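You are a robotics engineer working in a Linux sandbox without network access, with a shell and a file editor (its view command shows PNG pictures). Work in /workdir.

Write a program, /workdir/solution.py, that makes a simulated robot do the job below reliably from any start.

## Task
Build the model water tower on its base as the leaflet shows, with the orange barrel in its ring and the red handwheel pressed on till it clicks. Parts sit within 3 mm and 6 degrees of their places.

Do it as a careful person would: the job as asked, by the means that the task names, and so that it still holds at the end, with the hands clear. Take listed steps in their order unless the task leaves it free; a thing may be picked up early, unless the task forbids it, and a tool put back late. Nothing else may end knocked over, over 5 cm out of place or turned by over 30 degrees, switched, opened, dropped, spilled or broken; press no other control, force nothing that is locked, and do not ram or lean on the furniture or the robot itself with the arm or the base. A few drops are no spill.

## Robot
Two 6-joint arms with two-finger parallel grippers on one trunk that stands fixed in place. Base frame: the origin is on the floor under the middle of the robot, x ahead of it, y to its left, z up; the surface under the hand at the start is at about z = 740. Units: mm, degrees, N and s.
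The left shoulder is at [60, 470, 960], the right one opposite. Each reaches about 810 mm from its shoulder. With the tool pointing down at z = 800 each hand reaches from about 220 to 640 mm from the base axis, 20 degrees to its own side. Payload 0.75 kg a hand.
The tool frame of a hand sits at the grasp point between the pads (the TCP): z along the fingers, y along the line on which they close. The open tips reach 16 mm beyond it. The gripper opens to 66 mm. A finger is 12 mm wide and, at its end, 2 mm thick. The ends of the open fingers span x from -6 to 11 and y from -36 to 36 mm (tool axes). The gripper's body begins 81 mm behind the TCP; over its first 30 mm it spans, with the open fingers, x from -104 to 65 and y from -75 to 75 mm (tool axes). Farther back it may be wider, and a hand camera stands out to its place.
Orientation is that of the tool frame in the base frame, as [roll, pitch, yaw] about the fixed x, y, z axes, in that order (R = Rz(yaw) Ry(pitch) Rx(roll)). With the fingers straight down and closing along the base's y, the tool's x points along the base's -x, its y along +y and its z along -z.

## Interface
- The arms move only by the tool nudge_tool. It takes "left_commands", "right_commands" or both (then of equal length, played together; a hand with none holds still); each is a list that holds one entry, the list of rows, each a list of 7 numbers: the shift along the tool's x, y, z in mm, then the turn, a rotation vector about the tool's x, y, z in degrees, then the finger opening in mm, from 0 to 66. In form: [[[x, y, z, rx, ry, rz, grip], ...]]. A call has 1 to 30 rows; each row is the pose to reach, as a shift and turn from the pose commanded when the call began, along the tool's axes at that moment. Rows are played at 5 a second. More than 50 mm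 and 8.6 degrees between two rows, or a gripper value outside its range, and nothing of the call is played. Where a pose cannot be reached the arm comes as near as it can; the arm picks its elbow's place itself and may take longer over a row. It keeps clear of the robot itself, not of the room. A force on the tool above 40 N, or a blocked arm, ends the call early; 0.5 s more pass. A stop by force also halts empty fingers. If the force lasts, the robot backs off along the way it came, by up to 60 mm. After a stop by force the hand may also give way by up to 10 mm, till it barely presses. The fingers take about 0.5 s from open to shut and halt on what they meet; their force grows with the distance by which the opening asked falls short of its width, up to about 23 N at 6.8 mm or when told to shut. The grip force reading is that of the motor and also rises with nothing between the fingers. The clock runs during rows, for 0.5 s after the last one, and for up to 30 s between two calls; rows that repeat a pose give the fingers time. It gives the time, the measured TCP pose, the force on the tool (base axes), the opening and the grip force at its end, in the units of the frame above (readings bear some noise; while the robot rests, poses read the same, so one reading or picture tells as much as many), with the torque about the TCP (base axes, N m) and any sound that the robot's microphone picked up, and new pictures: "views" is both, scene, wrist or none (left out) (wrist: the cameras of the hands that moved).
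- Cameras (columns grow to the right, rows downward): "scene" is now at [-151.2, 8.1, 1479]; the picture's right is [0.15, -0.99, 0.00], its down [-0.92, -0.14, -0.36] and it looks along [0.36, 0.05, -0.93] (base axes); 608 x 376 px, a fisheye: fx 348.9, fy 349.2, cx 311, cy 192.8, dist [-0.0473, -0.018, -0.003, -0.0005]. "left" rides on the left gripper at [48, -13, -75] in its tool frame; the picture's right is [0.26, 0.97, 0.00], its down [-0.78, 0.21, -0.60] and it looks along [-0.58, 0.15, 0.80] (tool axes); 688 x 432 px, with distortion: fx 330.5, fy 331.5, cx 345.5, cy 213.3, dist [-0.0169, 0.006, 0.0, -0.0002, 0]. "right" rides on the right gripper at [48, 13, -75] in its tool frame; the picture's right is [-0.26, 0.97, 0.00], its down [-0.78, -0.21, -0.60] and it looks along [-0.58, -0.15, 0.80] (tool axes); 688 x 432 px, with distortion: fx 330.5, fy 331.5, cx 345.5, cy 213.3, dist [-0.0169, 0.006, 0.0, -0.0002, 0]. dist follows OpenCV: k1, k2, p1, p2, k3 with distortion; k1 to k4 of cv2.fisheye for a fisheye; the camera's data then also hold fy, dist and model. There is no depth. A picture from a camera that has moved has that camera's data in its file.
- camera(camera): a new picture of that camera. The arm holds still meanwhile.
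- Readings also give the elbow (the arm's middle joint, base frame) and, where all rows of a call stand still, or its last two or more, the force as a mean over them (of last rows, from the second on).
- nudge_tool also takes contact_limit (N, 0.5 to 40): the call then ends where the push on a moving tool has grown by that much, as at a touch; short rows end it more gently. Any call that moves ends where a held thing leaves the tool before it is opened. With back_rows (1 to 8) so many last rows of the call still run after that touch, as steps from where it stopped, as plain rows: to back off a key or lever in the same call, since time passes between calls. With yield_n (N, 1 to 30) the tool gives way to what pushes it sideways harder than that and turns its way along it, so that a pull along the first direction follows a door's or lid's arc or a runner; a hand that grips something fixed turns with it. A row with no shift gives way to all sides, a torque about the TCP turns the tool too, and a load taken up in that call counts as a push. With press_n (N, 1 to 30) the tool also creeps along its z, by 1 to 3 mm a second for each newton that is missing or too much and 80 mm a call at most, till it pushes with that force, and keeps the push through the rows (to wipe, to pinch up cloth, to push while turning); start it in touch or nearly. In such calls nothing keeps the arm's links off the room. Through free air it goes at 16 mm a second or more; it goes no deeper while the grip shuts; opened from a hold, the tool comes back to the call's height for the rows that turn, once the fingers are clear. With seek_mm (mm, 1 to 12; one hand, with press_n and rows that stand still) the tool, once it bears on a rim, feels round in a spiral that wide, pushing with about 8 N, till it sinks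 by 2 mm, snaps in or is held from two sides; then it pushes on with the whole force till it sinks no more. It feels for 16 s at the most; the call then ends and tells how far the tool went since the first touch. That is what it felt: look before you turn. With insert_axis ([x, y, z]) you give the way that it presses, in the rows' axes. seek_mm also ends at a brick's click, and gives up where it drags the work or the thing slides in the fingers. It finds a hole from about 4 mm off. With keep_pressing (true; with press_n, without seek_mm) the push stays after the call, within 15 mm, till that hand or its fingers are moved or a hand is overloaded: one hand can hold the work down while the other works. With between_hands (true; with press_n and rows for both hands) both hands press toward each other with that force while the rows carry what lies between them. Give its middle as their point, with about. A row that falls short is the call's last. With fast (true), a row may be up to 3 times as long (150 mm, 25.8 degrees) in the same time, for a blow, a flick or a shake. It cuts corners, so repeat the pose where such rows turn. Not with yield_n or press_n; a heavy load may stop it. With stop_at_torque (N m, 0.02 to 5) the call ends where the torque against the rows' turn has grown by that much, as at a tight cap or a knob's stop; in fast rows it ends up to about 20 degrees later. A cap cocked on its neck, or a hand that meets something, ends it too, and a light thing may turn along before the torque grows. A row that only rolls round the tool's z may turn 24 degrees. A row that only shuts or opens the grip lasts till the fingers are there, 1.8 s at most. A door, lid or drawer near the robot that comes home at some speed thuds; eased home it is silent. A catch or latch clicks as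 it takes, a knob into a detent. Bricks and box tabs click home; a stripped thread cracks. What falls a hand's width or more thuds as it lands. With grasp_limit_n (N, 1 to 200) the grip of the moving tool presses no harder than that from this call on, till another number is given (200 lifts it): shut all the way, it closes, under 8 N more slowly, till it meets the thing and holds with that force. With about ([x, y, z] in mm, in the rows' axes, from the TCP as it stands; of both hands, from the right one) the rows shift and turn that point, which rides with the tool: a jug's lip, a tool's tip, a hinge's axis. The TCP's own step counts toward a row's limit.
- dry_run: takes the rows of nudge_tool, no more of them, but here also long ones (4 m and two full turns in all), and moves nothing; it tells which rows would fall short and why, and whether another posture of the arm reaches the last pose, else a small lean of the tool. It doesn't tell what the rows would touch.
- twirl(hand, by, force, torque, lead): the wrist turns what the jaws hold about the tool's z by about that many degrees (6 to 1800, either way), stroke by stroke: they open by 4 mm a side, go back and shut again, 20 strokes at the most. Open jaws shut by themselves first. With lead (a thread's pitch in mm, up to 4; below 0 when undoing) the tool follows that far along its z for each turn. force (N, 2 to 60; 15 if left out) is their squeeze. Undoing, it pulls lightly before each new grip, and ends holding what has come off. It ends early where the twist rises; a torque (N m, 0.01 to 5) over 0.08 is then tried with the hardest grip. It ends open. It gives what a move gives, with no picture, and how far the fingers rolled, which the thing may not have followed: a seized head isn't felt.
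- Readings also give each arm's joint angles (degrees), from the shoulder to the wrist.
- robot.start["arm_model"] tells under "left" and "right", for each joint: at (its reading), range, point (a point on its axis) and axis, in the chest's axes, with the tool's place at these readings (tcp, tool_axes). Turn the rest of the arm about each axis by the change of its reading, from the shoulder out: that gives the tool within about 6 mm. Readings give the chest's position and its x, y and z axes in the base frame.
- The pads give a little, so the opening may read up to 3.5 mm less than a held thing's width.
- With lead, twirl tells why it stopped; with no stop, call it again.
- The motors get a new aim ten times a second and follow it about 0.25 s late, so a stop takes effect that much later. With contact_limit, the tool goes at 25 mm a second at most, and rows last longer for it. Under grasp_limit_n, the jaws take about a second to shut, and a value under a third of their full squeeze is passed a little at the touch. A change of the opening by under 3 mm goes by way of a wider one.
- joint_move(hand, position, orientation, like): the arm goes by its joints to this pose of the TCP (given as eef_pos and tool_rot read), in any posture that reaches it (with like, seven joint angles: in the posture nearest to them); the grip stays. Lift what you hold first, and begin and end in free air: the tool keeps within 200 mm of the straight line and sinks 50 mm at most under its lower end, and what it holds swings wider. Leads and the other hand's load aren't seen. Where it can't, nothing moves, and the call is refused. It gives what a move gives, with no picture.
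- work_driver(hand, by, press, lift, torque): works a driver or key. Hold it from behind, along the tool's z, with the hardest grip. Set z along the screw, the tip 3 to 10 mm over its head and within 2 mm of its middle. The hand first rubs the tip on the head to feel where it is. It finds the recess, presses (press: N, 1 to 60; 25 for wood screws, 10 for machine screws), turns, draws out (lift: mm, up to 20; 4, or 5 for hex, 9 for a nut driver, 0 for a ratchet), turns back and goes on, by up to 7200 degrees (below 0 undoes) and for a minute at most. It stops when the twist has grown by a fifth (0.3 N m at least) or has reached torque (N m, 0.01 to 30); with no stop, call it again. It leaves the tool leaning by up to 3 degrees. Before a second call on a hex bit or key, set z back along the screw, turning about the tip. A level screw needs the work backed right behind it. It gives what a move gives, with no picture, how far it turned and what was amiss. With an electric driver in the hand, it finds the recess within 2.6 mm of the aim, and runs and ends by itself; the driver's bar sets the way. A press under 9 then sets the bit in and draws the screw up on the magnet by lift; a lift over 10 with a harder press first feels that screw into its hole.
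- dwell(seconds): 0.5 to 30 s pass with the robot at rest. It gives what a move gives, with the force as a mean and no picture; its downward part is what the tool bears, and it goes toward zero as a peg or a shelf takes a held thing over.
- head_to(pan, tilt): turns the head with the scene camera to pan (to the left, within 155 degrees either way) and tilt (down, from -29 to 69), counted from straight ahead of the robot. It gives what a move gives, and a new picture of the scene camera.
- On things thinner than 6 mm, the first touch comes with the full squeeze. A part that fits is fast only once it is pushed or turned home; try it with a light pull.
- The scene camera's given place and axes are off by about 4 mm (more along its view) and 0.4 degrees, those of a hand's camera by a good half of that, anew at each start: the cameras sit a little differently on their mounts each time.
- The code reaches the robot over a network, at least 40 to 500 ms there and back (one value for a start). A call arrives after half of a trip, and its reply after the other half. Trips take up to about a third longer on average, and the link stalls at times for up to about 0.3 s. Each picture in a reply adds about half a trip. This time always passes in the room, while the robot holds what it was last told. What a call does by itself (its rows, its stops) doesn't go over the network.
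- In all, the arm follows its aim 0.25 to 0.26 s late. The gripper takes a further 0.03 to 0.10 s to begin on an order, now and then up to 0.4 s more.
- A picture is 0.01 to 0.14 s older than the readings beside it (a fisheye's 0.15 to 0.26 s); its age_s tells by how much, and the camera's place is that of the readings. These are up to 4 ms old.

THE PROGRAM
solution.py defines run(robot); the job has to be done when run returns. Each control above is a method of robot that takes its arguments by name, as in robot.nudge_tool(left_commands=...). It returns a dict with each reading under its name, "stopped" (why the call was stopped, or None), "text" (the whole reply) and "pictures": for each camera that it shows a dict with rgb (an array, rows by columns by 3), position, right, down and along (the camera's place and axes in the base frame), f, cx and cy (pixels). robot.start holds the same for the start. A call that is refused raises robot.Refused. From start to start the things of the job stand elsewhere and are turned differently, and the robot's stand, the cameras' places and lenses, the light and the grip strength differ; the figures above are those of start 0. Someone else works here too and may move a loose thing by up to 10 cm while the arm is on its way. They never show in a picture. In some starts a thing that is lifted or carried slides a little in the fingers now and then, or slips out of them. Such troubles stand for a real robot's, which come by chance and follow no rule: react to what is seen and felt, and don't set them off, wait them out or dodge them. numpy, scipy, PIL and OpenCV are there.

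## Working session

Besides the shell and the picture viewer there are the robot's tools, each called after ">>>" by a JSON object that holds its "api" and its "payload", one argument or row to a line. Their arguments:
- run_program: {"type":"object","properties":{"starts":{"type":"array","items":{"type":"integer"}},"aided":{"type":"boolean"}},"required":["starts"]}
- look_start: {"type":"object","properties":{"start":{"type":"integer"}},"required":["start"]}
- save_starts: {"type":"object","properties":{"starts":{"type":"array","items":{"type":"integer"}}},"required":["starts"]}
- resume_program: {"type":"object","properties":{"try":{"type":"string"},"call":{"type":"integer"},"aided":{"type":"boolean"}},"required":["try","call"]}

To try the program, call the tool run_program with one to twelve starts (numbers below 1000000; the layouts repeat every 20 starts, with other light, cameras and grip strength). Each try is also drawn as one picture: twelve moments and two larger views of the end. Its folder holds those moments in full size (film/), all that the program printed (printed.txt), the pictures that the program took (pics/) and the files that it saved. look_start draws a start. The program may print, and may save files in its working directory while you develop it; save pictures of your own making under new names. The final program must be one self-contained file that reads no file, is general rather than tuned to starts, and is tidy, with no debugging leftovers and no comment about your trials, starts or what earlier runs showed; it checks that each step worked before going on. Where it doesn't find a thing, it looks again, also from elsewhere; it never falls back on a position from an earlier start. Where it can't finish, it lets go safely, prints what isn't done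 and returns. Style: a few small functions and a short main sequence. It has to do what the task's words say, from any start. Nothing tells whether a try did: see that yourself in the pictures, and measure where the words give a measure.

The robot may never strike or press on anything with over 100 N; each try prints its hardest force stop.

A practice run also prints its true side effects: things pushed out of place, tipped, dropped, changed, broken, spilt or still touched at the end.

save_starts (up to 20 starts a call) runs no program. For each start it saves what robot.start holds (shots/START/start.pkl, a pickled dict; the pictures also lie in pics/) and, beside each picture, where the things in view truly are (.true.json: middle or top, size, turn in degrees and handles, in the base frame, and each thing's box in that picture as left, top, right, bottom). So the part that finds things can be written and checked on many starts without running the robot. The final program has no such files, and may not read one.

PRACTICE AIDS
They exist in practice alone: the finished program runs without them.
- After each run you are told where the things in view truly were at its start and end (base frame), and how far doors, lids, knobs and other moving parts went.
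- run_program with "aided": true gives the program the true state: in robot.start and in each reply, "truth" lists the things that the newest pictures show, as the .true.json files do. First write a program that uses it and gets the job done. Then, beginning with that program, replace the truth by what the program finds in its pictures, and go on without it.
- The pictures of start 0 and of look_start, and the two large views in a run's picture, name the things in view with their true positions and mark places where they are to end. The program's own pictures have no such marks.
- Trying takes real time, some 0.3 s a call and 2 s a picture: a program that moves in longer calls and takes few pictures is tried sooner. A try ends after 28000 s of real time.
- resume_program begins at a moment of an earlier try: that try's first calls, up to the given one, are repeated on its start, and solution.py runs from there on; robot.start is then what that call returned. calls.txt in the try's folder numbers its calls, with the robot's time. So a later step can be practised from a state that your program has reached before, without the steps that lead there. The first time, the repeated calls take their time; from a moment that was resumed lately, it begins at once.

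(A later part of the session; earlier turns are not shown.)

```bash
cd /workdir/dev; cat act.py
```

```text
from plan import *


# ---------------------------------------------------------------- picking up and putting down

IN_HAND = np.array([1.0, 0.4, 1.0, 1.2, 2.5, 1.2])
PINCH = pose((FINGER_MIDDLE, 0, 10))
NUDGED = np.array([0.7, 0.7, 0.05, 0.03, 0.03, 0.5])


def look(cell, hand, *names):
    view = cell.picture(hand)
    return {name: cell.measure(view, name) for name in names}


def tool_for(cell, name, T):
    """The tool's pose that puts the held thing at T."""
    return T @ inv(cell.belief.value[name])


def loosen_hold(cell, name, factor):
    cell.belief.loosen(name, scatter(factor * IN_HAND, inv(cell.belief.value[name]) @ PINCH))


def pick(cell, hand, name, grip, rise):
    """Looks at a thing on the way to it, grips it and lifts it."""
    def tool(back):
        return cell.where(name) @ grip.tool @ pose((0, 0, -back))

    opening = opening_for(grip.width, TAKING)
    cell.make_room(hand, cell.posture_for(hand, np.array([tool(BACK), tool(0), raised(tool(0), rise)])))
    cell.travel(hand, cell.posture_for(hand, tool(BACK)))
    cell.set_grip(hand, OPEN)
    cell.belief.loosen(name, rough_spread(name, cell.where(name), 6) / 16)
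    for back, strict in ((32, True), (15, False), (0, False)):
        if not cell.measure(cell.picture(hand), name, strict) and strict:
            raise Lost(name)
        if cell.room_for(hand, cell.posture_for(hand, tool(0)), cell.scene([name, *HANDS]), opening) < -2:
            raise Lost(name)
        cell.set_grip(hand, opening)
        cell.slide(hand, tool(back), 8)
    cell.settle(hand, tool(0), (tool(0) @ PINCH)[:3, 3], 1.2, 3)
    held = moved(twist(inv(cell.where(hand)) @ tool(0)) * [1, 0, 1, 0, 1, 0]) @ inv(grip.tool)
    cell.set_grip(hand, 0)
    if not -3.8 < cell.width[hand] - grip.width < 3:
        raise Lost(name)
    cell.gripped[hand] = cell.width[hand]
    cell.put(name, hand, held, np.zeros(6))
    loosen_hold(cell, name, 1)
    lift(cell, hand, name, rise)


def lift(cell, hand, name, rise):
    """Raises a gripped thing. One that stands in the rack is set upright first, lest it jam and take the rack along."""
    T = cell.where(name)
    racked = name in RACK_PLACES and norm((cell.belief.between('rack', name) - RACK_PLACES[name])[:3, 3]) < 10
    watched = racked and look(cell, hand, 'rack')['rack']
    for shake in (0, 2, 3):
        if racked:
            T = pose(T[:3, 3], (0, 0, heading(T)))
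            cell.slide(hand, tool_for(cell, name, T), 3, False)
        lifted = T @ pose((0, 0, rise)) if name in RACK_PLACES and tilt(T) < 20 else raised(T, rise)
        cell.slide(hand, tool_for(cell, name, lifted), 1 if shake else 5, False, shake)
        cell.belief.loosen('rack', NUDGED * bool(watched))
        if look(cell, hand, name, *['rack'] * bool(watched)).get('rack') is not False:
            return
    raise Trouble(f'the {name} is stuck in the rack')


def let_go(cell, hand):
    """Opens the fingers a little, short of anything that they meet, and draws them back."""
    for name in cell.held(hand):
        cell.put(name, None, cell.where(name), rough_spread(name, cell.where(name), 3))
    cell.relax(hand)
    if cell.grip[hand] == 0:
        cell.set_grip(hand, opening_for(cell.width[hand] + 2, LEAVING))
        if cell.width[hand] < cell.grip[hand] - 2:
            cell.set_grip(hand, cell.width[hand] - 1)
    cell.slide(hand, cell.where(hand) @ pose((0, 0, -BACK)), 8, False)


def see_held(cell, hand, name, marks=()):
    """Measures the held thing, which may have slid in the fingers, and the marks that it is to meet."""
    views = [cell.picture(eye) for eye in [OTHER[hand]] * bool(marks) + [hand]]
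    if marks and not any([cell.measure(view, mark) for view in views for mark in marks]):
        raise Lost('base')
    for factor in (0.7, 3):
        loosen_hold(cell, name, factor)
        seen = [cell.measure(view, name) for view in views]
        if True in seen and (False not in seen or factor > 1):
            return
    raise Trouble(f'the {name} is not seen in the hand')


def sink(cell, hand, name, target, bottom):
    """Lowers the held thing to that height over its target; where it sticks, pushes harder and wiggles it."""
    def height():
        return cell.where(name)[2, 3] - target[2, 3]

    sticks, lowest = 0, height()
    while height() > bottom and sticks < 4:
        goal = max(bottom - 2, lowest - (7 if sticks else 16)) - 3 * sticks
        cell.slide(hand, tool_for(cell, name, raised(target, goal)), 0.7 if sticks else 3, False, sticks and 2.5 + 0.5 * sticks)
        sticks = sticks + 1 if height() > lowest - 4 or height() > goal + 4 + 3 * sticks else 0
        lowest = min(lowest, height())
    return height() <= bottom


def tipped(seat, target, outward):
    """A pose near the target that leans away from the tower, shifted so far outward."""
    away = turn(2, np.degrees(np.arctan2(seat.place[1, 3], seat.place[0, 3])))
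    return target @ away @ pose((outward, 0, 0), (0, 9, 0)) @ inv(away)


def pass_gate(cell, hand, name, seat, gate, bottom):
    """Lines the part up over one gate, watched by both hands, and lowers it through."""
    level, *marks = gate
    for _ in range(4):
        for height, within in ((level + 6, 1.2), (level + 3.5, 0.7)):
            see_held(cell, hand, name, marks)
            target = seat.where(cell, marks[0])
            entry = tipped(seat, target, -2) if seat.tipped else target
            cell.settle(hand, tool_for(cell, name, raised(entry, height)), raised(target, level)[:3, 3], within)
        for outward in (-2, 2.5) if seat.tipped else ():
            cell.slide(hand, tool_for(cell, name, raised(tipped(seat, target, outward), level - 3)), 1, False)
        if sink(cell, hand, name, target, max(bottom, level - 6)) and sink(cell, hand, name, target, bottom):
            return
        cell.relax(hand)
        cell.slide(hand, tool_for(cell, name, raised(target, level + 8)), 4, False)
        cell.belief.loosen('base', NUDGED)
    raise Trouble(f'the {name} does not go in')


def watch(cell, hand, name, seat, level):
    """Brings the other hand to where it will see the part meet a gate."""
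    watcher, target, thing = OTHER[hand], seat.where(cell), THINGS[name]
    tools = tool_for(cell, name, np.array([raised(target, height) for height in (level + 5, 0, seat.rise)]))
    arms = [arm_scene(hand, q, cell.width[hand]) for q in cell.posture_for(hand, np.r_[tools, tools[1:2] @ pose((0, 0, -BACK))])]
    things, part = cell.scene(HANDS), [(thing.hulls, raised(target, height)) for height in (0, seat.rise)]
    foot = apply(raised(target, level + 5), thinned(thing.shape.points[thing.shape.points[:, 2] < 12], 12))
    ahead = unit((foot.mean(0) - (tools[0] @ MOUNT[hand])[:3, 3]) * [1, 1, 0])
    unlike = [side * 0.87 * ahead - (0, 0, 0.5) for side in (1, -1)]
    _, q = viewpoint(cell, watcher, foot, things + part + sum(arms, []), 150, 30, unlike, things + arms[0])
    cell.travel(watcher, park_posture(watcher) if q is None or cell.route(watcher, q) is None else q)
    cell.set_grip(watcher, OPEN)


def carry(cell, hand, name, seat):
    postures = cell.posture_for(hand, tool_for(cell, name, np.array([raised(seat.where(cell), z) for z in (seat.rise, 0)])))
    cell.make_room(hand, postures)
    cell.travel(hand, postures[0])


def put_down(cell, hand, name, seat):
    carry(cell, hand, name, seat)
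    with suppress(Trouble):
        see_held(cell, hand, name)
    cell.settle(hand, tool_for(cell, name, raised(seat.place, 24)), seat.place[:3, 3], 1.0)
    if not sink(cell, hand, name, seat.place, 3):
        raise Trouble(f'the {name} does not come down')
    cell.slide(hand, tool_for(cell, name, raised(seat.place, -2)), 2, False)
    let_go(cell, hand)


def insert(cell, hand, name, seat):
    carry(cell, hand, name, seat)
    cell.belief.loosen('base', NUDGED)
    cell.clicked &= name != 'wheel'
    for gate, bottom in zip(seat.gates, [level + 9 for level, *_ in seat.gates[1:]] + [2 + seat.catch]):
        watch(cell, hand, name, seat, gate[0])
        pass_gate(cell, hand, name, seat, gate, bottom)
    cell.slide(hand, tool_for(cell, name, raised(seat.where(cell), -3)), 2, False)
    cell.put(name, seat.holder, seat.on(seat.holder), np.ones(6))
    let_go(cell, hand)
    cell.belief.loosen('base', 2 * NUDGED)
    look(cell, OTHER[hand], 'base')


def transfer(cell, name, seat):
    """Makes one move of a thing toward its seat; if that fails in the hand, the thing is put back."""
    move = plan_move(cell, name, seat)
    cell.belief.turn_frame(name, move.symmetry)
    origin = Seat(None, cell.where(name), rise=move.rise)
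    try:
        pick(cell, move.hand, name, move.grip, move.rise)
        (insert if move.seat.gates else put_down)(cell, move.hand, name, move.seat)
    except Trouble:
        with suppress(Trouble):
            if cell.held(move.hand):
                put_down(cell, move.hand, name, origin)
        if cell.grip[move.hand] == 0:
            let_go(cell, move.hand)
        raise


# ---------------------------------------------------------------- the job

def is_seated(cell, name):
    """Whether a part is seen at its seat from two sides; if so, it counts as part of the tower from here on."""
    seat, thing, seen = SEATS[name], THINGS[name], []
    if norm(middle_of(thing.shape, seat.where(cell)) - middle_of(thing.shape, cell.where(name))) > 8:
        return False
    cell.put(name, seat.holder, cell.belief.between(seat.holder, name), [2, 2, 3, 1.5, 1.5, 0.1 if thing.round else 2.5])
    for view in views_of(cell, name, 4, elevation=40):
        cell.belief.loosen('base', NUDGED)
        seen += [cell.measure(view, other) for other in dict.fromkeys(['base', seat.holder, name])][-1:]
        if seen.count(True) - seen.count(False) == 2:
            break
    else:
        raise Lost(name)
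    error = thing.offset(seat.where(cell), cell.where(name))
    if max(norm(error[:2]), abs(error[2]), norm(error[3:]) / 2) > 2.6 + seat.catch:
        return False
    cell.put(name, seat.holder, seat.on(seat.holder) @ moved(error * [0.7, 0.7, 0.3, 0.5, 0.5, 0.7]), [0.4, 0.4, 0.3, 0.7, 0.7, 0.7])
    return True


def install(cell, name):
    """Moves a part until it is seen at its seat. After a failure, it and what it rests on are sought anew."""
    cell.tried.clear()
    if is_missing(cell, name):
        locate(cell, name)
    for _ in range(12):
        try:
            if is_seated(cell, name):
                return
            transfer(cell, name, SEATS[name])
        except Trouble as trouble:
            print(f'{trouble}; trying again')
            for other in dict.fromkeys([getattr(trouble, 'name', cell.root(name)), cell.root(name), name]):
                (find if other == 'rack' else locate)(cell, other)
            map_bare_table(cell)
            position_base(cell)
    raise Trouble(f'the {name} could not be fitted')


def press_wheel(cell):
    """Pushes the handwheel down with shut fingertips, harder and harder, until it has clicked."""
    for depth in (6, 12, 20, 30):
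        if cell.clicked:
            return
        move = plan_move(cell, 'wheel', SEATS['wheel'])
        hand, tool = move.hand, cell.where('wheel') @ move.symmetry @ move.grip.tool
        cell.make_room(hand, cell.posture_for(hand, np.array([raised(tool, 40), tool])))
        cell.travel(hand, cell.posture_for(hand, raised(tool, 40)))
        look(cell, hand, 'base', 'wheel')
        cell.set_grip(hand, 0)
        tips = (tool @ pose((FINGER_MIDDLE, 0, 16)))[:3, 3]
        tool = shifted(tool, apply(cell.where('wheel'), [(0, 0, 10)])[0] - tips)
        cell.settle(hand, raised(tool, 8), tips, 1)
        cell.slide(hand, raised(tool, -depth), 1.5, False)
        cell.slide(hand, raised(tool, 40), 8, False)
        cell.set_grip(hand, OPEN)
    if not cell.clicked:
        raise Trouble('the wheel does not click')


def survey(cell):
    """Finds everything, and learns the errors of both arms from looks at the base."""
    for hand in HANDS:
        cell.measure_mount(cell.view(hand, cell.robot.start['pictures'][hand]), hand)
        cell.restart(hand)
    for name in THINGS:
        forget(cell, name)
    for name, place in RACK_PLACES.items():
        cell.put(name, 'rack', place, [1, 1, 0.1, 2, 2, 2])
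    view = overview(cell)
    for name in ('leaflet', 'rack', 'base'):
        for sighting in sightings(cell, view, name)[:1]:
            adopt(cell, view, name, sighting)
    locate(cell, 'base')
    for hand in HANDS:
        for view in views_of(cell, 'base', 3, [hand]):
            cell.measure(view, 'base')
    for name in ('rack', 'platform', 'frame', 'green', 'roof', 'cream', 'barrel', 'wheel'):
        find(cell, name)
    locate(cell, 'base')
    map_bare_table(cell)


def drag_base(cell, goal):
    """Slides the base over the table. It is too heavy to be carried, so the hand only takes some of its weight."""
    move = plan_move(cell, 'base', Seat(None, goal, rise=THINGS['base'].lift))
    hand, lag = move.hand, np.zeros(3)
    try:
        pick(cell, hand, 'base', move.grip, move.rise)
        for _ in range(4):
            cell.slide(hand, tool_for(cell, 'base', shifted(raised(goal, move.rise), lag)), 4, False)
            see_held(cell, hand, 'base')
            miss = twist(goal @ inv(cell.where('base')))[5], (goal - cell.where('base'))[:3, 3] * [1, 1, 0]
            if abs(miss[0]) < 3 and norm(miss[1]) < 5:
                break
            lag = np.clip(lag + 0.8 * miss[1], -15, 15)
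        cell.slide(hand, raised(cell.where(hand), goal[2, 3] - cell.where('base')[2, 3] - 2), 4, False)
    finally:
        if cell.grip[hand] == 0:
            let_go(cell, hand)


def position_base(cell):
    """Moves the base, while it is bare and if need be, to where every seat can be reached."""
    for _ in range(4):
        goal = best_base_pose(cell) if cell.family('base') == ['base'] else None
        if goal is None:
            return
        with suppress(Trouble):
            drag_base(cell, goal)
        locate(cell, 'base')


def run(robot):
    cell, left_to_do = Cell(robot), list(SEATS)
    try:
        survey(cell)
        position_base(cell)
        for name in SEATS:
            install(cell, name)
            if name == 'wheel':
                press_wheel(cell)
            left_to_do.remove(name)
        print('The water tower is built.')
    except Trouble as trouble:
        print(f'Not done: {", ".join(left_to_do)}, because {trouble}.')
    for hand in HANDS:
        with suppress(Trouble):
            if cell.grip[hand] == 0:
                let_go(cell, hand)
            cell.park(hand)
```

```bash
cd /workdir/dev; cat cell.py
```

```text
from kit import *
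from vis import *


# ---------------------------------------------------------------- keeping clear

TABLE, CLUTTER = 740, 16
ROOM = [brick('dark', (-300, 195), (-700, 700), (700, 840)).hull, brick('dark', (0, 900), (-900, -640), (700, 1300)).hull]
FOREARM_HULL = brick('dark', (-30, 30), (-30, 30), (-260, 30)).hull
FAR = 30
GRID = 4
BENCH_X, BENCH_Y = range(255, 800, GRID), range(-640, 560, GRID)
BENCH = np.array(list(product(BENCH_X, BENCH_Y, [TABLE])), float)


class Trouble(Exception):
    """A step didn't go as it should."""


class Lost(Trouble):
    def __init__(self, name):
        super().__init__(f'the {name} is not where it should be')
        self.name = name


def clearance(scene, centres, radii, floor=TABLE):
    """The least gap between each set of balls and the table or the hulls of a scene, up to FAR."""
    gaps = np.minimum(centres[..., 2] - floor - radii, FAR)
    radii = np.broadcast_to(radii, gaps.shape)
    for hulls, T in scene:
        corners = apply(T, np.vstack([hull.corners for hull in hulls]))
        near = np.maximum(corners.min(0) - centres, centres - corners.max(0)).max(-1) - radii < FAR
        if near.any():
            local = apply(inv(T), centres[near])
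            gaps[near] = np.minimum(gaps[near], np.min([hull.gap(local) for hull in hulls], 0) - radii[near])
    return gaps.min(-1)


def arm_scene(hand, q, opening):
    frames = joint_frames(hand, q)
    return [(BODY_HULLS + finger_hulls(round(opening)), frames[-1]), ([FOREARM_HULL], frames[3])]


def stepped(hand, corners, length, angle):
    """Postures along straight lines between the corners, no farther apart than that; the first is left out."""
    path = []
    for start, end in zip(corners, corners[1:]):
        T = forward(hand, np.linspace(start, end, 5))
        steps = twist(inv(T[:-1]) @ T[1:])
        count = 4 * max(norm(steps[:, :3], axis=1).max() / length, norm(steps[:, 3:], axis=1).max() / angle)
        path += list(np.linspace(start, end, int(count) + 2)[1:])


def park_posture(hand):
    return inverse(hand, shifted(pointing(0, 5)[0], np.add(SHOULDER[hand], (240, 0, 120)) * [1, 0.85, 1]))


# ---------------------------------------------------------------- the robot and its room

class Cell:
    def __init__(self, robot):
        self.robot, self.belief = robot, Belief()
        self.known, self.command, self.width = [], {}, {}
        self.grip = dict.fromkeys(HANDS, OPEN)
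        self.aim, self.side, self.trim, self.whites, self.gripped = {}, {}, {}, {}, {}
        self.clicked, self.tried, self.bare = False, [], np.zeros((len(BENCH_X), len(BENCH_Y)))
        self.take(robot.start)

    def call(self, control, **arguments):
        try:
            reply = getattr(self.robot, control)(**arguments)
        except self.robot.Refused as refusal:
            raise Trouble(f'{control} was refused: {refusal}')
        self.take(reply)
        return reply

    def take(self, reply):
        for sound in re.findall('click|snap|pop', ' '.join(re.findall('heard.*', reply.get('text', '')))):
            self.clicked = sound != 'pop'
        for hand in HANDS if 'left_eef_pos' in reply else ():
            T = pose(reply[hand + '_eef_pos'], Rotation.from_euler('xyz', reply[hand + '_tool_rot'], True).as_rotvec(True))
            self.belief.read(hand, inverse(hand, T))
            self.width[hand] = reply[hand + '_gripper_width']

    def put(self, name, parent, T, spread):
        self.belief.set(name, parent, T, spread)
        self.known += [name] * (name not in self.known)

    def where(self, name):
        return self.belief.where(name)

    def held(self, hand):
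        return [name for name in self.known if self.belief.parent[name] == hand]

    def root(self, name):
        """The loose thing that carries the named one, or that one itself."""
        return self.root(self.belief.parent[name]) if self.belief.parent[name] in THINGS else name

    def family(self, name):
        """A thing and all that it carries."""
        return [name] + [member for other in self.known if self.belief.parent[other] == name for member in self.family(other)]

    def scene(self, without=()):
        """The hulls of the things and of the arms, each group with its pose."""
        things = [(THINGS[name].hulls, self.where(name)) for name in self.known
                  if name not in without and self.belief.parent[name] not in without]
        return things + [part for hand in HANDS if hand not in without
                         for part in arm_scene(hand, self.belief.posture(hand), self.width[hand])]

    def bare_around(self, points):
        """How far the table is bare around the places under the points."""
        cells = np.clip(((points - BENCH[0])[..., :2] / GRID).round(), 0, np.subtract(self.bare.shape, 1)).astype(int)
        return self.bare[cells[..., 0], cells[..., 1]]

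    def room_for(self, hand, q, scene, opening=None, loaded=True):
        """The clearance of an arm, and of what it holds, in each of the postures."""
        balls = [hand_balls(round(opening or self.width[hand]))]
        for name in self.held(hand) if loaded else ():
            points = apply(self.belief.value[name], thinned(THINGS[name].shape.points, 80))
            balls.append(np.c_[points, np.ones(len(points))])
        centres, radii = arm_balls(hand, q, np.vstack(balls))
        over_clutter = (radii > 12) & (self.bare_around(centres) < radii)
        return clearance(scene + [(ROOM, np.eye(4))], centres, radii, TABLE + CLUTTER * over_clutter)

    # moving

    def restart(self, hand):
        """Gives the arm a known command that holds it where it is."""
        q = self.aim[hand] = self.belief.joints[hand]
        self.command[hand], self.side[hand], self.trim[hand] = q - friction_band(hand, q)[0], np.zeros(6), np.zeros(6)
        T = forward(hand, self.command[hand])
        self.call('joint_move', hand=hand, position=T[:3, 3].tolist(),
                  orientation=Rotation.from_matrix(T[:3, :3]).as_euler('xyz', True).tolist())

    def play(self, hand, commands):
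        """Sends joint commands as rows of nudge_tool."""
        commands = stepped(hand, [self.command[hand], *commands], 46, 8)
        for first in range(0, len(commands), 30):
            batch = commands[first:first + 30]
            rows = twist(inv(forward(hand, self.command[hand])) @ forward(hand, batch))
            rows = np.c_[rows, np.full(len(rows), self.grip[hand])]
            stopped = self.call('nudge_tool', **{hand + '_commands': [rows.tolist()]})['stopped']
            self.command[hand] = batch[-1]
            for arm in HANDS if stopped else ():
                self.restart(arm)
            for name in self.held(hand):
                if 'left the tool' in str(stopped) or self.width[hand] < self.gripped[hand] - 2.2:
                    self.put(name, None, self.where(name), np.ones(6))
                    raise Trouble(f'the {name} slipped out')
            if stopped:
                raise Trouble(f'the {hand} arm was stopped: {stopped}')

    def follow(self, hand, path, free=True, shake=0):
        """Leads the arm through true postures; each joint's command runs ahead by its friction.

        What a move in free air falls short by is made up for in the next one. With shake the tool also circles."""
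        wanted = path - self.belief.value[hand + ' joints']
        middle, half = friction_band(hand, wanted)
        sides = []
        for step in np.diff(np.vstack([self.belief.joints[hand] if free else self.aim[hand], wanted]), axis=0):
            self.side[hand] = np.where(abs(step) > 0.03, np.sign(step), self.side[hand])
            sides.append(self.side[hand])
        trims = self.trim[hand] * 0.93 ** np.arange(len(path))[:, None]
        commands = wanted - middle + sides * half + trims
        circle = shake * turn(2, 72 * np.arange(len(path)))[:, :3, 0]
        self.aim[hand] = wanted[-1]
        self.play(hand, [*inverse(hand, shifted(forward(hand, commands), circle)), commands[-1]] if shake else commands)
        if free:
            bias = trims[-1] + wanted[-1] - self.belief.joints[hand]
            self.trim[hand], self.aim[hand] = np.clip(0.6 * bias, -0.7, 0.7), self.belief.joints[hand]
            if abs(bias[:3]).max() > 2:
                self.restart(hand)

    def relax(self, hand):
        """Takes the load off the arm's joints."""
        q = self.aim[hand] = self.belief.joints[hand]
        self.side[hand] = np.zeros(6)
        self.play(hand, [q - friction_band(hand, q)[0] + self.trim[hand] / 2])

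    def posture_for(self, hand, T):
        q = inverse(hand, T @ inv(self.belief.value[hand]))
        if np.isnan(q).any() or (q < LOWEST - 5).any() or (q > HIGHEST + 4).any():
            raise Trouble(f'the {hand} arm cannot reach far enough')
        return q

    def slide(self, hand, T, step=12, free=True, shake=0):
        """Moves the tool along a straight line; unless it is free, from where it was last sent."""
        start = self.where(hand)
        if not free:
            start = forward(hand, self.aim[hand] + self.belief.value[hand + ' joints']) @ self.belief.value[hand]
        way = twist(inv(start) @ T)
        count = int(max(norm(way[:3]) / step, norm(way[3:]) / 4)) + 1
        poses = np.array([start @ moved(way * (i + 1) / count) for i in range(count)])
        self.follow(hand, self.posture_for(hand, poses), free, shake)

    def settle(self, hand, T, point, within, tries=4):
        """Corrects the tool's pose until a point that rides with it (base frame, at the goal) is in place."""
        for _ in range(tries):
            error = self.where(hand) @ inv(T)
            miss = apply(error, [point])[0] - point
            if norm(miss * [1, 1, 0.3]) < within and norm(twist(error)[3:]) < within:
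                return
            self.slide(hand, T, 6)

    def is_clear(self, hand, corners, scene):
        path = np.vstack([corners[0], stepped(hand, corners, 12, 4)])
        gaps = self.room_for(hand, path, scene)
        covered = np.r_[0, np.cumsum(norm(np.diff(forward(hand, path)[:, :3, 3], axis=0), axis=1))]
        wanted = np.minimum(gaps[0] + 0.15 * covered, gaps[-1] + 0.15 * (covered[-1] - covered))
        return (gaps > np.minimum(wanted, 20) - 2).all()

    def ways_out(self, hand, q, scene):
        """Postures in the open, above or behind a given one, that can be reached from it in a straight line."""
        T = forward(hand, q)
        ways = np.vstack([(0, 0, 1), -T[:3, 2], -pointing(np.arange(0, 360, 45), 45)[:, :3, 2]])
        vias = np.vstack([inverse(hand, shifted([T] * len(ways), size * ways)) for size in (45, 110, 190)])
        vias = np.vstack([vias, q - [(0, 8, 0, 0, 0, 0), (0, 16, -4, 0, 0, 0), (0, 28, -10, 0, 0, 0)]])
        vias = vias[np.isfinite(strain(vias))]
        return [[via] for via in vias if self.room_for(hand, via, scene) > 18 and self.is_clear(hand, [q, via], scene)]

    def route(self, hand, goal):
        """Corners of a clear way to a posture, if there is one: straight, or by way of postures in the open."""
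        scene, start = self.scene([hand]), self.belief.posture(hand)
        if self.is_clear(hand, [start, goal], scene):
            return [start, goal]
        routes = [[start, *out, *middle, *back, goal] for out, middle, back in
                  product([[], *self.ways_out(hand, start, scene)], ([], [park_posture(hand)]), [[], *self.ways_out(hand, goal, scene)])]
        blocked = set()
        for corners in sorted(routes, key=lambda r: norm(np.diff(r, axis=0) * [3, 3, 2, 1, 1, 0.5], axis=1).sum()):
            for leg in zip(map(tuple, corners), map(tuple, corners[1:])):
                if leg in blocked or not self.is_clear(hand, np.array(leg), scene):
                    blocked.add(leg)
                    break
            else:
                return corners

    def travel(self, hand, goal):
        corners, path = self.route(hand, goal), []
        if corners is None and not self.held(OTHER[hand]) and self.route(OTHER[hand], park_posture(OTHER[hand])):
            self.park(OTHER[hand])
            corners = self.route(hand, goal)
        if corners is None:
            raise Trouble(f'there is no clear way for the {hand} arm')
        for start, end in zip(corners, corners[1:]):
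            line = np.vstack([start, stepped(hand, [start, end], 40, 7.5)])
            path += [0.6 * line[0] + 0.4 * line[1], *line[1:-1], 0.3 * line[-2] + 0.7 * line[-1], line[-1]]
        self.follow(hand, np.array(path))

    def park(self, hand):
        if abs(self.belief.posture(hand) - park_posture(hand)).max() > 8:
            self.travel(hand, park_posture(hand))

    def make_room(self, hand, postures):
        """Parks the other arm if it is in the way of these postures."""
        other = OTHER[hand]
        if self.room_for(hand, postures, arm_scene(other, self.belief.posture(other), self.width[other])).min() < FAR - 5:
            self.park(other)

    def set_grip(self, hand, opening):
        if opening != self.grip[hand]:
            self.grip[hand] = opening
            self.play(hand, [self.command[hand]] * 3)

    # seeing

    def picture(self, camera):
        return self.view(camera, self.call('camera', camera=camera)['pictures'][camera])

    def view(self, camera, picture):
        view = View(picture, camera + ' eye')
        if camera not in HANDS:
            axes = Rotation.from_matrix(np.transpose([picture[key] for key in ('right', 'down', 'along')]))
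            self.belief.set(view.eye, None, pose(picture['position'], axes.as_rotvec(True)), [4, 4, 6, 0.4, 0.4, 0.4])
        view.white = self.whites.get(camera, view.white)
        view.balance(apply(inv(self.where(view.eye)), BENCH[::9]))
        self.whites[camera] = view.white
        return view

    def screens(self, eye, without):
        back = inv(self.where(eye))
        own = self.belief.parent[eye]
        scene = [(THINGS[name].hulls, self.where(name)) for name in self.known if name not in without]
        for hand in HANDS:
            scene += ([(finger_hulls(round(self.width[hand])), self.where(hand))] if hand == own else
                      arm_scene(hand, self.belief.posture(hand), self.width[hand]))
        return [(hulls, back @ T, 0.7) for hulls, T in scene]

    def measure(self, view, name, strict=False):
        """Fits a thing near where it is believed to be. None: not in view; False: not there."""
        prior, spread = self.belief.between(view.eye, name), self.belief.doubt(view.eye, name)[0]
        shape, screens = THINGS[name].shape, self.screens(view.eye, [name])
        T, information, match, count = fit(view, shape, prior, spread, screens)
        if count < 30:
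            return None
        if match < 0.36 or strict and (match < 0.42 or view.painted(shape, visible_patches(view, shape, T, screens), T) < 0.2):
            return False
        self.belief.update(view.eye, name, T, information)
        return True

    def measure_mount(self, view, hand):
        """Learns from the open fingers how the camera sits on the hand."""
        prior, spread = self.belief.between(view.eye, hand), self.belief.doubt(view.eye, hand)[0]
        T, information, match, _ = fit(view, finger_shape(), prior, spread, starts=[pose((0, 0, z)) for z in (-3, 0, 3)])
        if match > 0.45:
            self.belief.update(view.eye, hand, T, information / 4)


# ---------------------------------------------------------------- viewpoints

GAZE = unit(np.array([0, -0.2, 1]))
VIEW_TURNS = every(pointing(np.arange(0, 360, 20), [0, 12, 24, 36, 48, 60, 72]), turn(2, [0, 40, -40, 90, -90]))


def in_sight(eye, points, scene):
    """Which points a hand's camera at that pose has between its open fingers, with nothing before them."""
    x, y, z = apply(inv(eye), points).T
    seen = (abs(y) < 0.6 * z) & ((abs(x) < 0.3 * z) | (y < -0.3 * z) & (abs(x) < 0.9 * z))
    for hulls, T in scene:
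        back = inv(T)
        for hull in hulls:
            seen &= ~hull.hides((back @ eye)[:3, 3], apply(back, points), -0.5)
    return seen


def viewpoint(cell, hand, points, scene, distance=170, elevation=45, unlike=(), hiding=()):
    """The cost and the best posture from which a hand's camera sees the points broadside, along none of the unlike lines."""
    eyes = VIEW_TURNS @ MOUNT[hand]
    sights = np.tile(eyes[:, :3, :3] @ GAZE, (4, 1))
    reach = distance * np.repeat([1, 1.3, 1.7, 2.2], len(eyes))
    tools = shifted(np.tile(VIEW_TURNS, (4, 1, 1)), points.mean(0) - reach[:, None] * sights - np.tile(eyes[:, :3, 3], (4, 1)))
    q = inverse(hand, tools)
    cost = (strain(q) + 2.5 * (reach / distance - 1) + ((np.degrees(np.arcsin(-sights[:, 2])) - elevation) / 25) ** 2
            + np.nan_to_num(abs(q - cell.belief.posture(hand)).max(1)) / 200)
    thin = inv(np.cov(points.T) + 4 * np.eye(3))
    cost += 2 * (1 - np.sqrt(np.einsum('ni,ij,nj->n', sights, thin, sights) / np.linalg.eigvalsh(thin)[-1]))
    for sight in unlike:
        cost += 3 * np.exp(-(norm(sights - sight, axis=1) / 0.5) ** 2)
    order, best = np.argsort(cost)[:np.isfinite(cost).sum()], (np.inf, None)
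    batches = (order[first:first + 150] for first in range(0, len(order), 150))
    roomy = (i for batch in batches for i in batch[cell.room_for(hand, q[batch], scene, OPEN) > 22])
    for i in islice(roomy, 150):
        if cost[i] >= best[0]:
            break
        seen = in_sight(tools[i] @ MOUNT[hand], points, hiding).mean()
        if seen > 0.3 and cost[i] + 8 * (1 - seen) < best[0]:
            best = cost[i] + 8 * (1 - seen), q[i]
    return best
```

```bash
cd /workdir/dev; cat plan.py; cat kit.py
```

```text
from find import *


# ---------------------------------------------------------------- where things go, and by which grip

class Seat:
    """A part's place in the frame of the tower's base, or in the room if nothing holds it.

    On the way down the part passes gates: (height above the place, what holds the gate, more things to go by).
    A catch may hold it up so far above its place. Where nothing leads it in, it enters tipped."""

    def __init__(self, holder, place, *gates, rise=30, catch=0, tipped=False):
        self.holder, self.place, self.gates = holder, pose(place) if np.ndim(place) == 1 else place, gates
        self.rise, self.catch, self.tipped = max([rise] + [gate[0] + 20 for gate in gates]), catch, tipped

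    def on(self, holder):
        return inv(SEATS[holder].place) @ self.place if holder in SEATS else self.place

    def where(self, cell, holder=None):
        return cell.where(holder or self.holder) @ self.on(holder or self.holder)


SEATS = {**{leg: Seat('base', np.add(corner, (0, 0, 15.2)), (16.1, 'base')) for leg, corner in zip(LEGS, CORNERS)},
         'frame': Seat('base', (0, 0, 68.2), (61.5, 'base', *LEGS)),
         'platform': Seat('frame', (0, 0, 119.1), (10.6, 'frame', *LEGS)),
         'ladder': Seat('base', np.add(SLOT, (0, 0, 15.2)), (108.9, 'platform'), (10, 'base')),
         'pipe': Seat('base', (0, 0, 15.2), (118.9, 'platform'), (14.1, 'base')),
         'green': Seat('platform', (0, 0, 124.1), (10, 'platform'), rise=48),
         'cream': Seat('green', (0, 0, 160.1), (7, 'green', 'platform')),
         'roof': Seat('cream', (0, 0, 196.1), (7, 'cream', 'green')),
         'wheel': Seat('base', np.add(VALVE, (0, 0, 30.5)), (8.8, 'base'), catch=3),
         'barrel': Seat('base', np.add(RING, (0, 0, 15.2)), (5.5, 'base'), tipped=True)}
BACK = 50
TAKING, LEAVING = 16, 8
RELAY = 3
Move = namedtuple('Move', 'hand grip seat rise symmetry')


def opening_for(width, slack):
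    return min(OPEN, round(width + slack))


def grip_costs(cell, name, T, rise, scene, slack):
    """How awkward it is to grip a thing at T and to lift it, by hand, symmetry and grip. What was tried is shunned."""
    thing = THINGS[name]
    tools = every(T, thing.symmetries, [grip.tool for grip in thing.grips])
    openings, extra = np.tile([(opening_for(grip.width, slack), grip.cost / 2) for grip in thing.grips],
                              (len(thing.symmetries), 1)).T
    costs, down = np.full((2, len(tools)), np.inf), np.flatnonzero(tools[:, 2, 2] < 0.05)
    tools, openings, extra = tools[down], openings[down], extra[down]
    stations = np.array([tools, tools @ pose((0, 0, -BACK / 2)), tools @ pose((0, 0, -BACK)), raised(tools, rise)])
    for side, hand in enumerate(HANDS):
        q = inverse(hand, stations)
        cost, gap = strain(q).max(0) + 2 * (1 + tools[:, 2, 2]) + extra, np.zeros(len(tools))
        for tried in (tool for by, tool in cell.tried if by == hand):
            cost += 0.75 * np.exp(-(((tools - tried) * [1.6, 1.6, 1.6, 0.025]) ** 2).sum((1, 2)))
        for opening in set(openings[np.isfinite(cost)]):
            usable = np.isfinite(cost) & (openings == opening)
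            gap[usable] = cell.room_for(hand, q[:, usable], scene, opening, False).min(0)
        costs[side, down] = np.where(gap > 0, cost + 2 / (1 + abs(gap) / 2), np.inf)
    return costs.reshape(2, len(thing.symmetries), -1)


def map_bare_table(cell):
    """Notes how far each place on the table is from anything but the table and the tower's base."""
    view = overview(cell)
    points = apply(inv(cell.where(view.eye)), BENCH)
    x, y = np.clip(view.project(points), 0, view.size - 1).astype(int).T
    hue, brightness = (view.colours[y, x] - view.white)[:, :2], (view.colours[y, x] - view.white)[:, 2]
    under = ~unscreened(points, [(THINGS['base'].hulls, cell.belief.between(view.eye, 'base'), 9)])
    bare = (norm(hue - (0.01, -0.03), axis=1) < 0.12) & (-0.8 < brightness) & (brightness < 0.3) | under
    grid = cv2.medianBlur(bare.reshape(len(BENCH_X), -1).astype(np.uint8), 5)
    cell.bare = GRID * cv2.distanceTransform(np.pad(grid, 1), cv2.DIST_L2, 3)[1:-1, 1:-1]


def fits_on_table(cell, name, T, scene, margin):
    points = apply(T, np.vstack([THINGS[name].shape.patches[::3], THINGS[name].shape.corners[::3]]))
    return cell.bare_around(points).min() > margin and clearance(scene, points, 0, floor=0) > margin


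def stops_for(cell, name, scene):
    """Free places, handy for both arms or for one, at which a thing can be put down and gripped anew."""
    thing, stops = THINGS[name], []
    poses = resting_poses(thing, [thing.rests[-1 if thing.shape.corners[:, 2].max() > 100 else 0]])[::2]
    spots = BENCH[((BENCH - BENCH[0]) % (7 * GRID) == 0).all(1)]
    for hands in (HANDS, ['left'], ['right']):
        handy = sorted(spots, key=lambda spot: max(abs(norm(spot - SHOULDER[hand]) - 450) for hand in hands))
        free = (T for spot in handy for T in shifted(poses, spot) if fits_on_table(cell, name, T, scene, 14))
        stops += [Seat(None, T) for T in islice(free, 3 * len(poses) + 20)]
    return stops


def plan_move(cell, name, seat):
    """The next move of a thing toward its seat: straight there, or to a stop on the table."""
    thing, scene = THINGS[name], cell.scene([name, *HANDS])
    rise = seat.rise if norm((cell.where(name) - seat.where(cell))[:2, 3]) < 30 else thing.lift
    here = grip_costs(cell, name, cell.where(name), rise, scene, TAKING)
    seats, costs = [seat], [grip_costs(cell, name, seat.where(cell), seat.rise, scene, LEAVING)]
    if (here.min(1) + costs[0].min(1)).min() > RELAY + 3 and name != 'base':
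        map_bare_table(cell)
        seats += stops_for(cell, name, scene)
        costs += [grip_costs(cell, name, stop.place, stop.rise, scene, TAKING) for stop in seats[1:]]
    table = np.min(costs, 2)
    onward = np.r_[0, np.full(len(seats) - 1, np.inf)][:, None, None]
    for _ in range(3):
        onward[1:, 0, 0] = (table[1:] + (table + onward).min(0)).min((1, 2)) + RELAY + 4 * (name in RACK_PLACES)
    total = here.min(1) + table + onward
    if not np.isfinite(total.min()):
        raise Trouble(f'there is no way to grip the {name}')
    stop, side, index = np.unravel_index(total.argmin(), total.shape)
    first, second = (thing.symmetries[cost[side, :, index].argmin()] for cost in (here, costs[stop]))
    hand, grip = HANDS[side], thing.grips[index]
    cell.tried += [(hand, cell.where(name) @ first @ grip.tool), (hand, seats[stop].where(cell) @ second @ grip.tool)]
    return Move(hand, grip._replace(tool=second @ grip.tool), seats[stop], rise, first @ inv(second))


def building_cost(cell, base, taking, limit):
    """How awkward it would be to build on a base at that pose; the count ends at the limit."""
    tower = [(THINGS['base'].hulls, base)] + [(THINGS[name].hulls, base @ seat.place) for name, seat in SEATS.items()]
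    around, total = [(THINGS[name].hulls, cell.where(name)) for name in ('rack', 'leaflet')], 0
    for name in ('wheel', 'ladder', 'barrel', *LEGS, 'pipe', 'platform', 'frame'):
        scene = around + tower[:list(SEATS).index(name) + 1]
        there = grip_costs(cell, name, base @ SEATS[name].place, SEATS[name].rise, scene, LEAVING).min(1)
        relayed = np.inf if name in RACK_PLACES else taking[name].min() + there.min() + RELAY
        total += max(0, min((taking[name] + there).min(), relayed) - 1)
        if total >= limit:
            break
    return total


def best_base_pose(cell):
    """Where the base should stand for the arms to reach every seat; as near as may be to where it is."""
    start, scene = cell.where('base'), cell.scene(['base', *HANDS])
    taking = {name: grip_costs(cell, name, cell.where(name), THINGS[name].lift,
                               cell.scene(['base', *HANDS, *list(SEATS)[:i + 1]]), TAKING).min(1)
              for i, name in enumerate(SEATS)}
    holding = grip_costs(cell, 'base', start, THINGS['base'].lift, scene, TAKING).min(1)
    best = building_cost(cell, start, taking, np.inf), None
    shifts = [(0, 0), (-42, 0), (42, 0), *product([-22, -85, -125, -160], (0, 18, 36, -18, -36))]
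    moves = [(3 + norm(shift) / 50 + abs(angle) / 40 + 5 * (norm(shift) > 45 or abs(angle) > 27), shift, angle)
             for shift, angle in product(shifts, (0, 13, -13, 26, -26, 55, -55, 85, -85))]
    for cost, shift, angle in sorted(moves):
        *way, T = (shifted(start @ turn(2, share * angle), share * np.r_[shift, 0]) for share in (0.25, 0.5, 0.75, 1))
        if cost < best[0] and fits_on_table(cell, 'base', T, scene, 5) \
                and all(fits_on_table(cell, 'base', on_way, scene, 0) for on_way in way) \
                and np.isfinite((holding + grip_costs(cell, 'base', T, THINGS['base'].lift, scene, LEAVING).min(1)).min()):
            best = min(best, (cost + building_cost(cell, T, taking, best[0] - cost), T), key=lambda b: b[0])
    return best[1]
from belief import *


# ---------------------------------------------------------------- the kit

UPRIGHT = (np.eye(4),)
LEANS = np.arange(-110, 111, 10)
FINGER_MIDDLE = 3.2
Grip = namedtuple('Grip', 'tool width cost')


class Thing:
    """A thing's shape, the turns that leave it unchanged, the ways it can rest on a table and be gripped.

    A close-up of it has at least the given score."""

    def __init__(self, solids, turns=1, grips=(), rests=UPRIGHT, bulk=None, spacing=2.0, flip=(), lean=7, lift=30, score=0.17):
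        self.shape, self.lean, self.lift, self.score = Shape(solids, spacing), lean, lift, score
        self.hulls = [solid.hull for solid in bulk or solids]
        self.turns, self.round = turns, turns > 4
        self.symmetries = every(spins(turns), [np.eye(4), *flip])
        self.rests = [raised(T, -apply(T, self.shape.corners)[:, 2].min()) for T in rests]
        self.grips = [grip for group in grips for grip in group]

    def offset(self, goal, T):
        """The least step from the goal to a pose like T."""
        steps = twist(inv(goal) @ T @ self.symmetries)
        return steps[norm(steps, axis=1).argmin()] * [1, 1, 1, 1, 1, not self.round]


def grips(point, beyond, width, yaws=(0,), lean=110, cost=0):
    """Tool poses at which the fingertips reach so far beyond a point of a thing."""
    return [Grip(pose(point) @ pointing(yaw, angle)[0] @ pose((-FINGER_MIDDLE, 0, reach - 16)), width, cost)
            for yaw in yaws for angle, reach in np.broadcast(LEANS, beyond) if abs(angle) <= lean and reach > -5]


def shallow(depth):
    """For each lean, the reach at which a fingertip's corner passes the axis of a lying thing by that depth."""
    return (depth - 5 * abs(np.cos(np.radians(LEANS)))) / (abs(np.sin(np.radians(LEANS))) + 1e-6)


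def cup(foot, top, outside, hole, chamfer=1.5):
    return [(outside, foot), (outside, top), *[(hole + chamfer, top)] * (chamfer > 0), (hole, top - chamfer), (hole, foot)]


def rod(paint, radius, start, end, weight=1.0):
    way = np.subtract(end, start)
    spin = unit(np.cross([0, 0, 1], way)) * np.degrees(np.arccos(unit(way)[2]))
    return lathed(paint, [(radius, 0), (radius, norm(way))], start, spin, sides=8, weight=weight)


CORNERS = [(x, y, 0) for x in (-36, 36) for y in (-36, 36)]
SLOT, RING, VALVE = (0, -58.5, 0), (-74, -35, 0), (73.8, -30, 0)
LYING = (turn(1, 90),)
UPSIDE_DOWN = (turn(1, 180),)


def make_base():
    rim = np.array([np.add(centre, 30 * turn(2, 90 * i + a)[:2, 0]) for i, centre in
                    enumerate([(70, 35.5), (-70, 35.5), (-70, -51.5), (70, -51.5)]) for a in (0, 30, 60, 90)])
    return Thing([Solid('ground', np.array([np.c_[rim, np.full(len(rim), z)] for z in (0, 15)]), weight=0),
                  *(squared('stone', cup(15.2, 31.3, 10.37, 5.22), at) for at in CORNERS),
                  lathed('stone', cup(15.2, 29.3, 10.55, 5.22)),
                  squared('stone', cup(15.2, 25.2, 6.07, 2.46), SLOT, longer=(9, 0)),
                  lathed('stone', cup(15.2, 20.7, 14.7, 11.5, 0), RING),
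                  squared('green', [(10.9, 15.2), (10.9, 30.5)], VALVE),
                  lathed('steel', [(2.86, 30.5), (2.86, 39.3)], VALVE, sides=12),
                  rod('blue', 2.8, (10, 0, 18.7), (62, 0, 18.7))],
                 grips=[grips((0, 0, 25), 5, 21, np.arange(0, 360, 15), 50)], lean=0.4, lift=24)


RACK_PLACES = {**{f'leg {i + 1}': pose((75, 53.2 * (i - 1.5), 8)) for i in range(4)},
               'pipe': pose((-0.2, 59.8, 8)), 'ladder': pose((-0.2, -40.5, 8), (0, 0, -90))}


def make_rack():
    at = [T[:3, 3] * [1, 1, 0] for T in RACK_PLACES.values()]
    return Thing([*(squared('wood', cup(8, 26.3, 10.64, 6.88, 0), xy) for xy in at[:4]),
                  lathed('wood', cup(8, 26.3, 12, 6.3, 0), at[4]),
                  squared('wood', cup(8, 26.3, 7.76, 4.06, 0), at[5], longer=(0, 9.1)),
                  brick('wood', (-110, 110), (-110, 110), (0, 8), weight=0.3)], lean=0.4)


def make_leg():
    return Thing([squared('rust', [(3.5, 0), (5, 1.5), (5, 50.7)]), squared('rust', [(7.8, 50.7), (7.8, 53)]),
                  squared('rust', [(5, 53), (5, 103.9)]), lathed('rust', [(2.95, 103.9), (2.95, 111.5), (1.1, 114.5)], sides=12)],
                 4, [grips((0, 0, 93), 10, 10), grips((0, 0, 93), 3.5, 10, cost=3)], UPRIGHT + (turn(1, 88),), lift=40)


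def make_pipe():
    return Thing([lathed('blue', [(3.45, 0), (4.95, 1.5), (4.95, 136), (3.45, 137.5)], sides=16)],
                 12, [grips((0, 0, 130), 7, 10), grips((0, 0, 129), shallow(3.8), 10, cost=3)], UPRIGHT + LYING,
                 flip=[pose((0, 0, 137.5), (0, 180, 0))], lift=40)


def make_ladder():
    rails = [squared('yellow', [(0.5, 0), (1.45, 1), (1.45, 134.7), (0.5, 135.7)], (x, 0, 0), longer=(0, 0.63))
             for x in (-9.53, 9.53)]
    rungs = [rod('yellow', 1.05, (-8.1, 0, z), (8.1, 0, z), 0.5) for z in np.linspace(6, 129.7, 18)]
    holds = [*(grips((0, y, 131), 5, 22, [90]) for y in (-2, 2)),
             grips((0, 0, 126), shallow(1.6), 22, [90], cost=4), grips((0, 0, 129), 5, 4, cost=8)]
    return Thing(rails + rungs, 2, holds, UPRIGHT + (turn(0, 90),),
                 [brick('yellow', (-11, 11), (-2, 2), (0, 135.7))], flip=[pose((0, 0, 135.7), (0, 180, 0))], lift=40)


def make_frame():
    sleeves = [squared('steel', cup(0, 17.8, 8.22, 5.48, 1.2), at) for at in CORNERS]
    girder = [[brick('steel', (-27.8, 27.8), (34, 38), z, spin=(0, 0, 90 * side)) for side in range(4)]
              for z in ((0, 2.4), (15.4, 17.8), (0, 17.8))]
    return Thing(sleeves + girder[0] + girder[1], 4, [grips((0, 36, 11), 7, 4, [0, 180], 50)],
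                 bulk=sleeves + girder[2], flip=[pose((0, 0, 17.8), (0, 180, 0))])


def make_platform():
    body = [brick('deck', (-51.9, 51.9), (-51.9, 51.9), (0, 5)),
            lathed('steel', [(24.75, 5), (24.75, 13.5), (23.25, 15), (7, 15), (5.45, 13.4), (5.45, 5)], sides=32),
            squared('steel', cup(0, 5, 6.6, 3.7, 0), (0, -58.3, 0), longer=(8.7, 0), weight=2.5)]
    holes = [lathed('dark', [(3.6, 5), (3.6, 5.01)], at, sides=12) for at in CORNERS]
    posts = [(-15, -50.3), (-50.3, -50.3), (-50.3, 50.3), (50.3, 50.3), (50.3, -50.3), (15, -50.3)]
    rails = [rod('steel', 0.8, (*a, 21), (*b, 21), 0.4) for a, b in zip(posts, posts[1:])]
    fences = [brick('steel', (a[0], b[0] + 0.5), (a[1], b[1] + 0.5), (5, 22)) for a, b in zip(posts, posts[1:])]
    return Thing(body + holes + rails, 1, [grips((0, 0, 12), 5, 49.5, np.arange(0, 360, 15), 50)], bulk=body + fences)


def make_section(paint):
    body = [lathed(paint, [(27.95, 0), (27.95, 36)], sides=32),
            lathed('steel', [(24.7, 36), (24.7, 41.5), (23.2, 43)], sides=32)]
    bands = [lathed('rust', [(27.8, z), (27.8, z + 2.9)], sides=32, weight=0.5) for z in (3.2, 27.4)]
    return Thing(body + bands, 24, [grips((0, 0, 24), 8, 56, lean=80)], UPRIGHT + LYING, body)


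def make_roof():
    return Thing([lathed('brick', [(30, 0), (30, 9.8), (7, 24.3)], sides=32),
                  lathed('brick', [(7, 24.3), (7, 37.5), (2.9, 40.6)], sides=16)], 24, [grips((0, 0, 32), 5, 14, lean=60)])


def make_wheel():
    return Thing([lathed('red', [(14, 4.1), (14, 12), (10.86, 12), (10.86, 8.8), (6.5, 8.8), (6.5, 9.8), (3.2, 9.8), (3.2, 0)])],
                 24, [grips((0, 0, 9), 5, 28, lean=70)], turn(1, [0, 22, 45, 180]), spacing=1.5, score=0.33)


def make_barrel():
    holds = [grips((0, 0, 21), 6, 21.5), grips((0, 0, 21), 1.8, 21.5, cost=4)]
    return Thing([lathed('orange', [(10.7, 0), (10.7, 31.8)])], 24, holds, UPRIGHT + LYING,
                 spacing=1.5, flip=[pose((0, 0, 31.8), (0, 180, 0))], score=0.33)


def make_leaflet():
    return Thing([tapered('paper', (0, -210, 210, -96, 96), (265, -210, 210, 36, 42))], spacing=8, lean=0.4)


LEGS = [f'leg {i}' for i in (1, 2, 3, 4)]
THINGS = {'base': make_base(), 'rack': make_rack(), 'leaflet': make_leaflet(), **dict.fromkeys(LEGS, make_leg()),
          'frame': make_frame(), 'platform': make_platform(), 'ladder': make_ladder(), 'pipe': make_pipe(),
          'green': make_section('green'), 'cream': make_section('cream'), 'roof': make_roof(),
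          'wheel': make_wheel(), 'barrel': make_barrel()}
```

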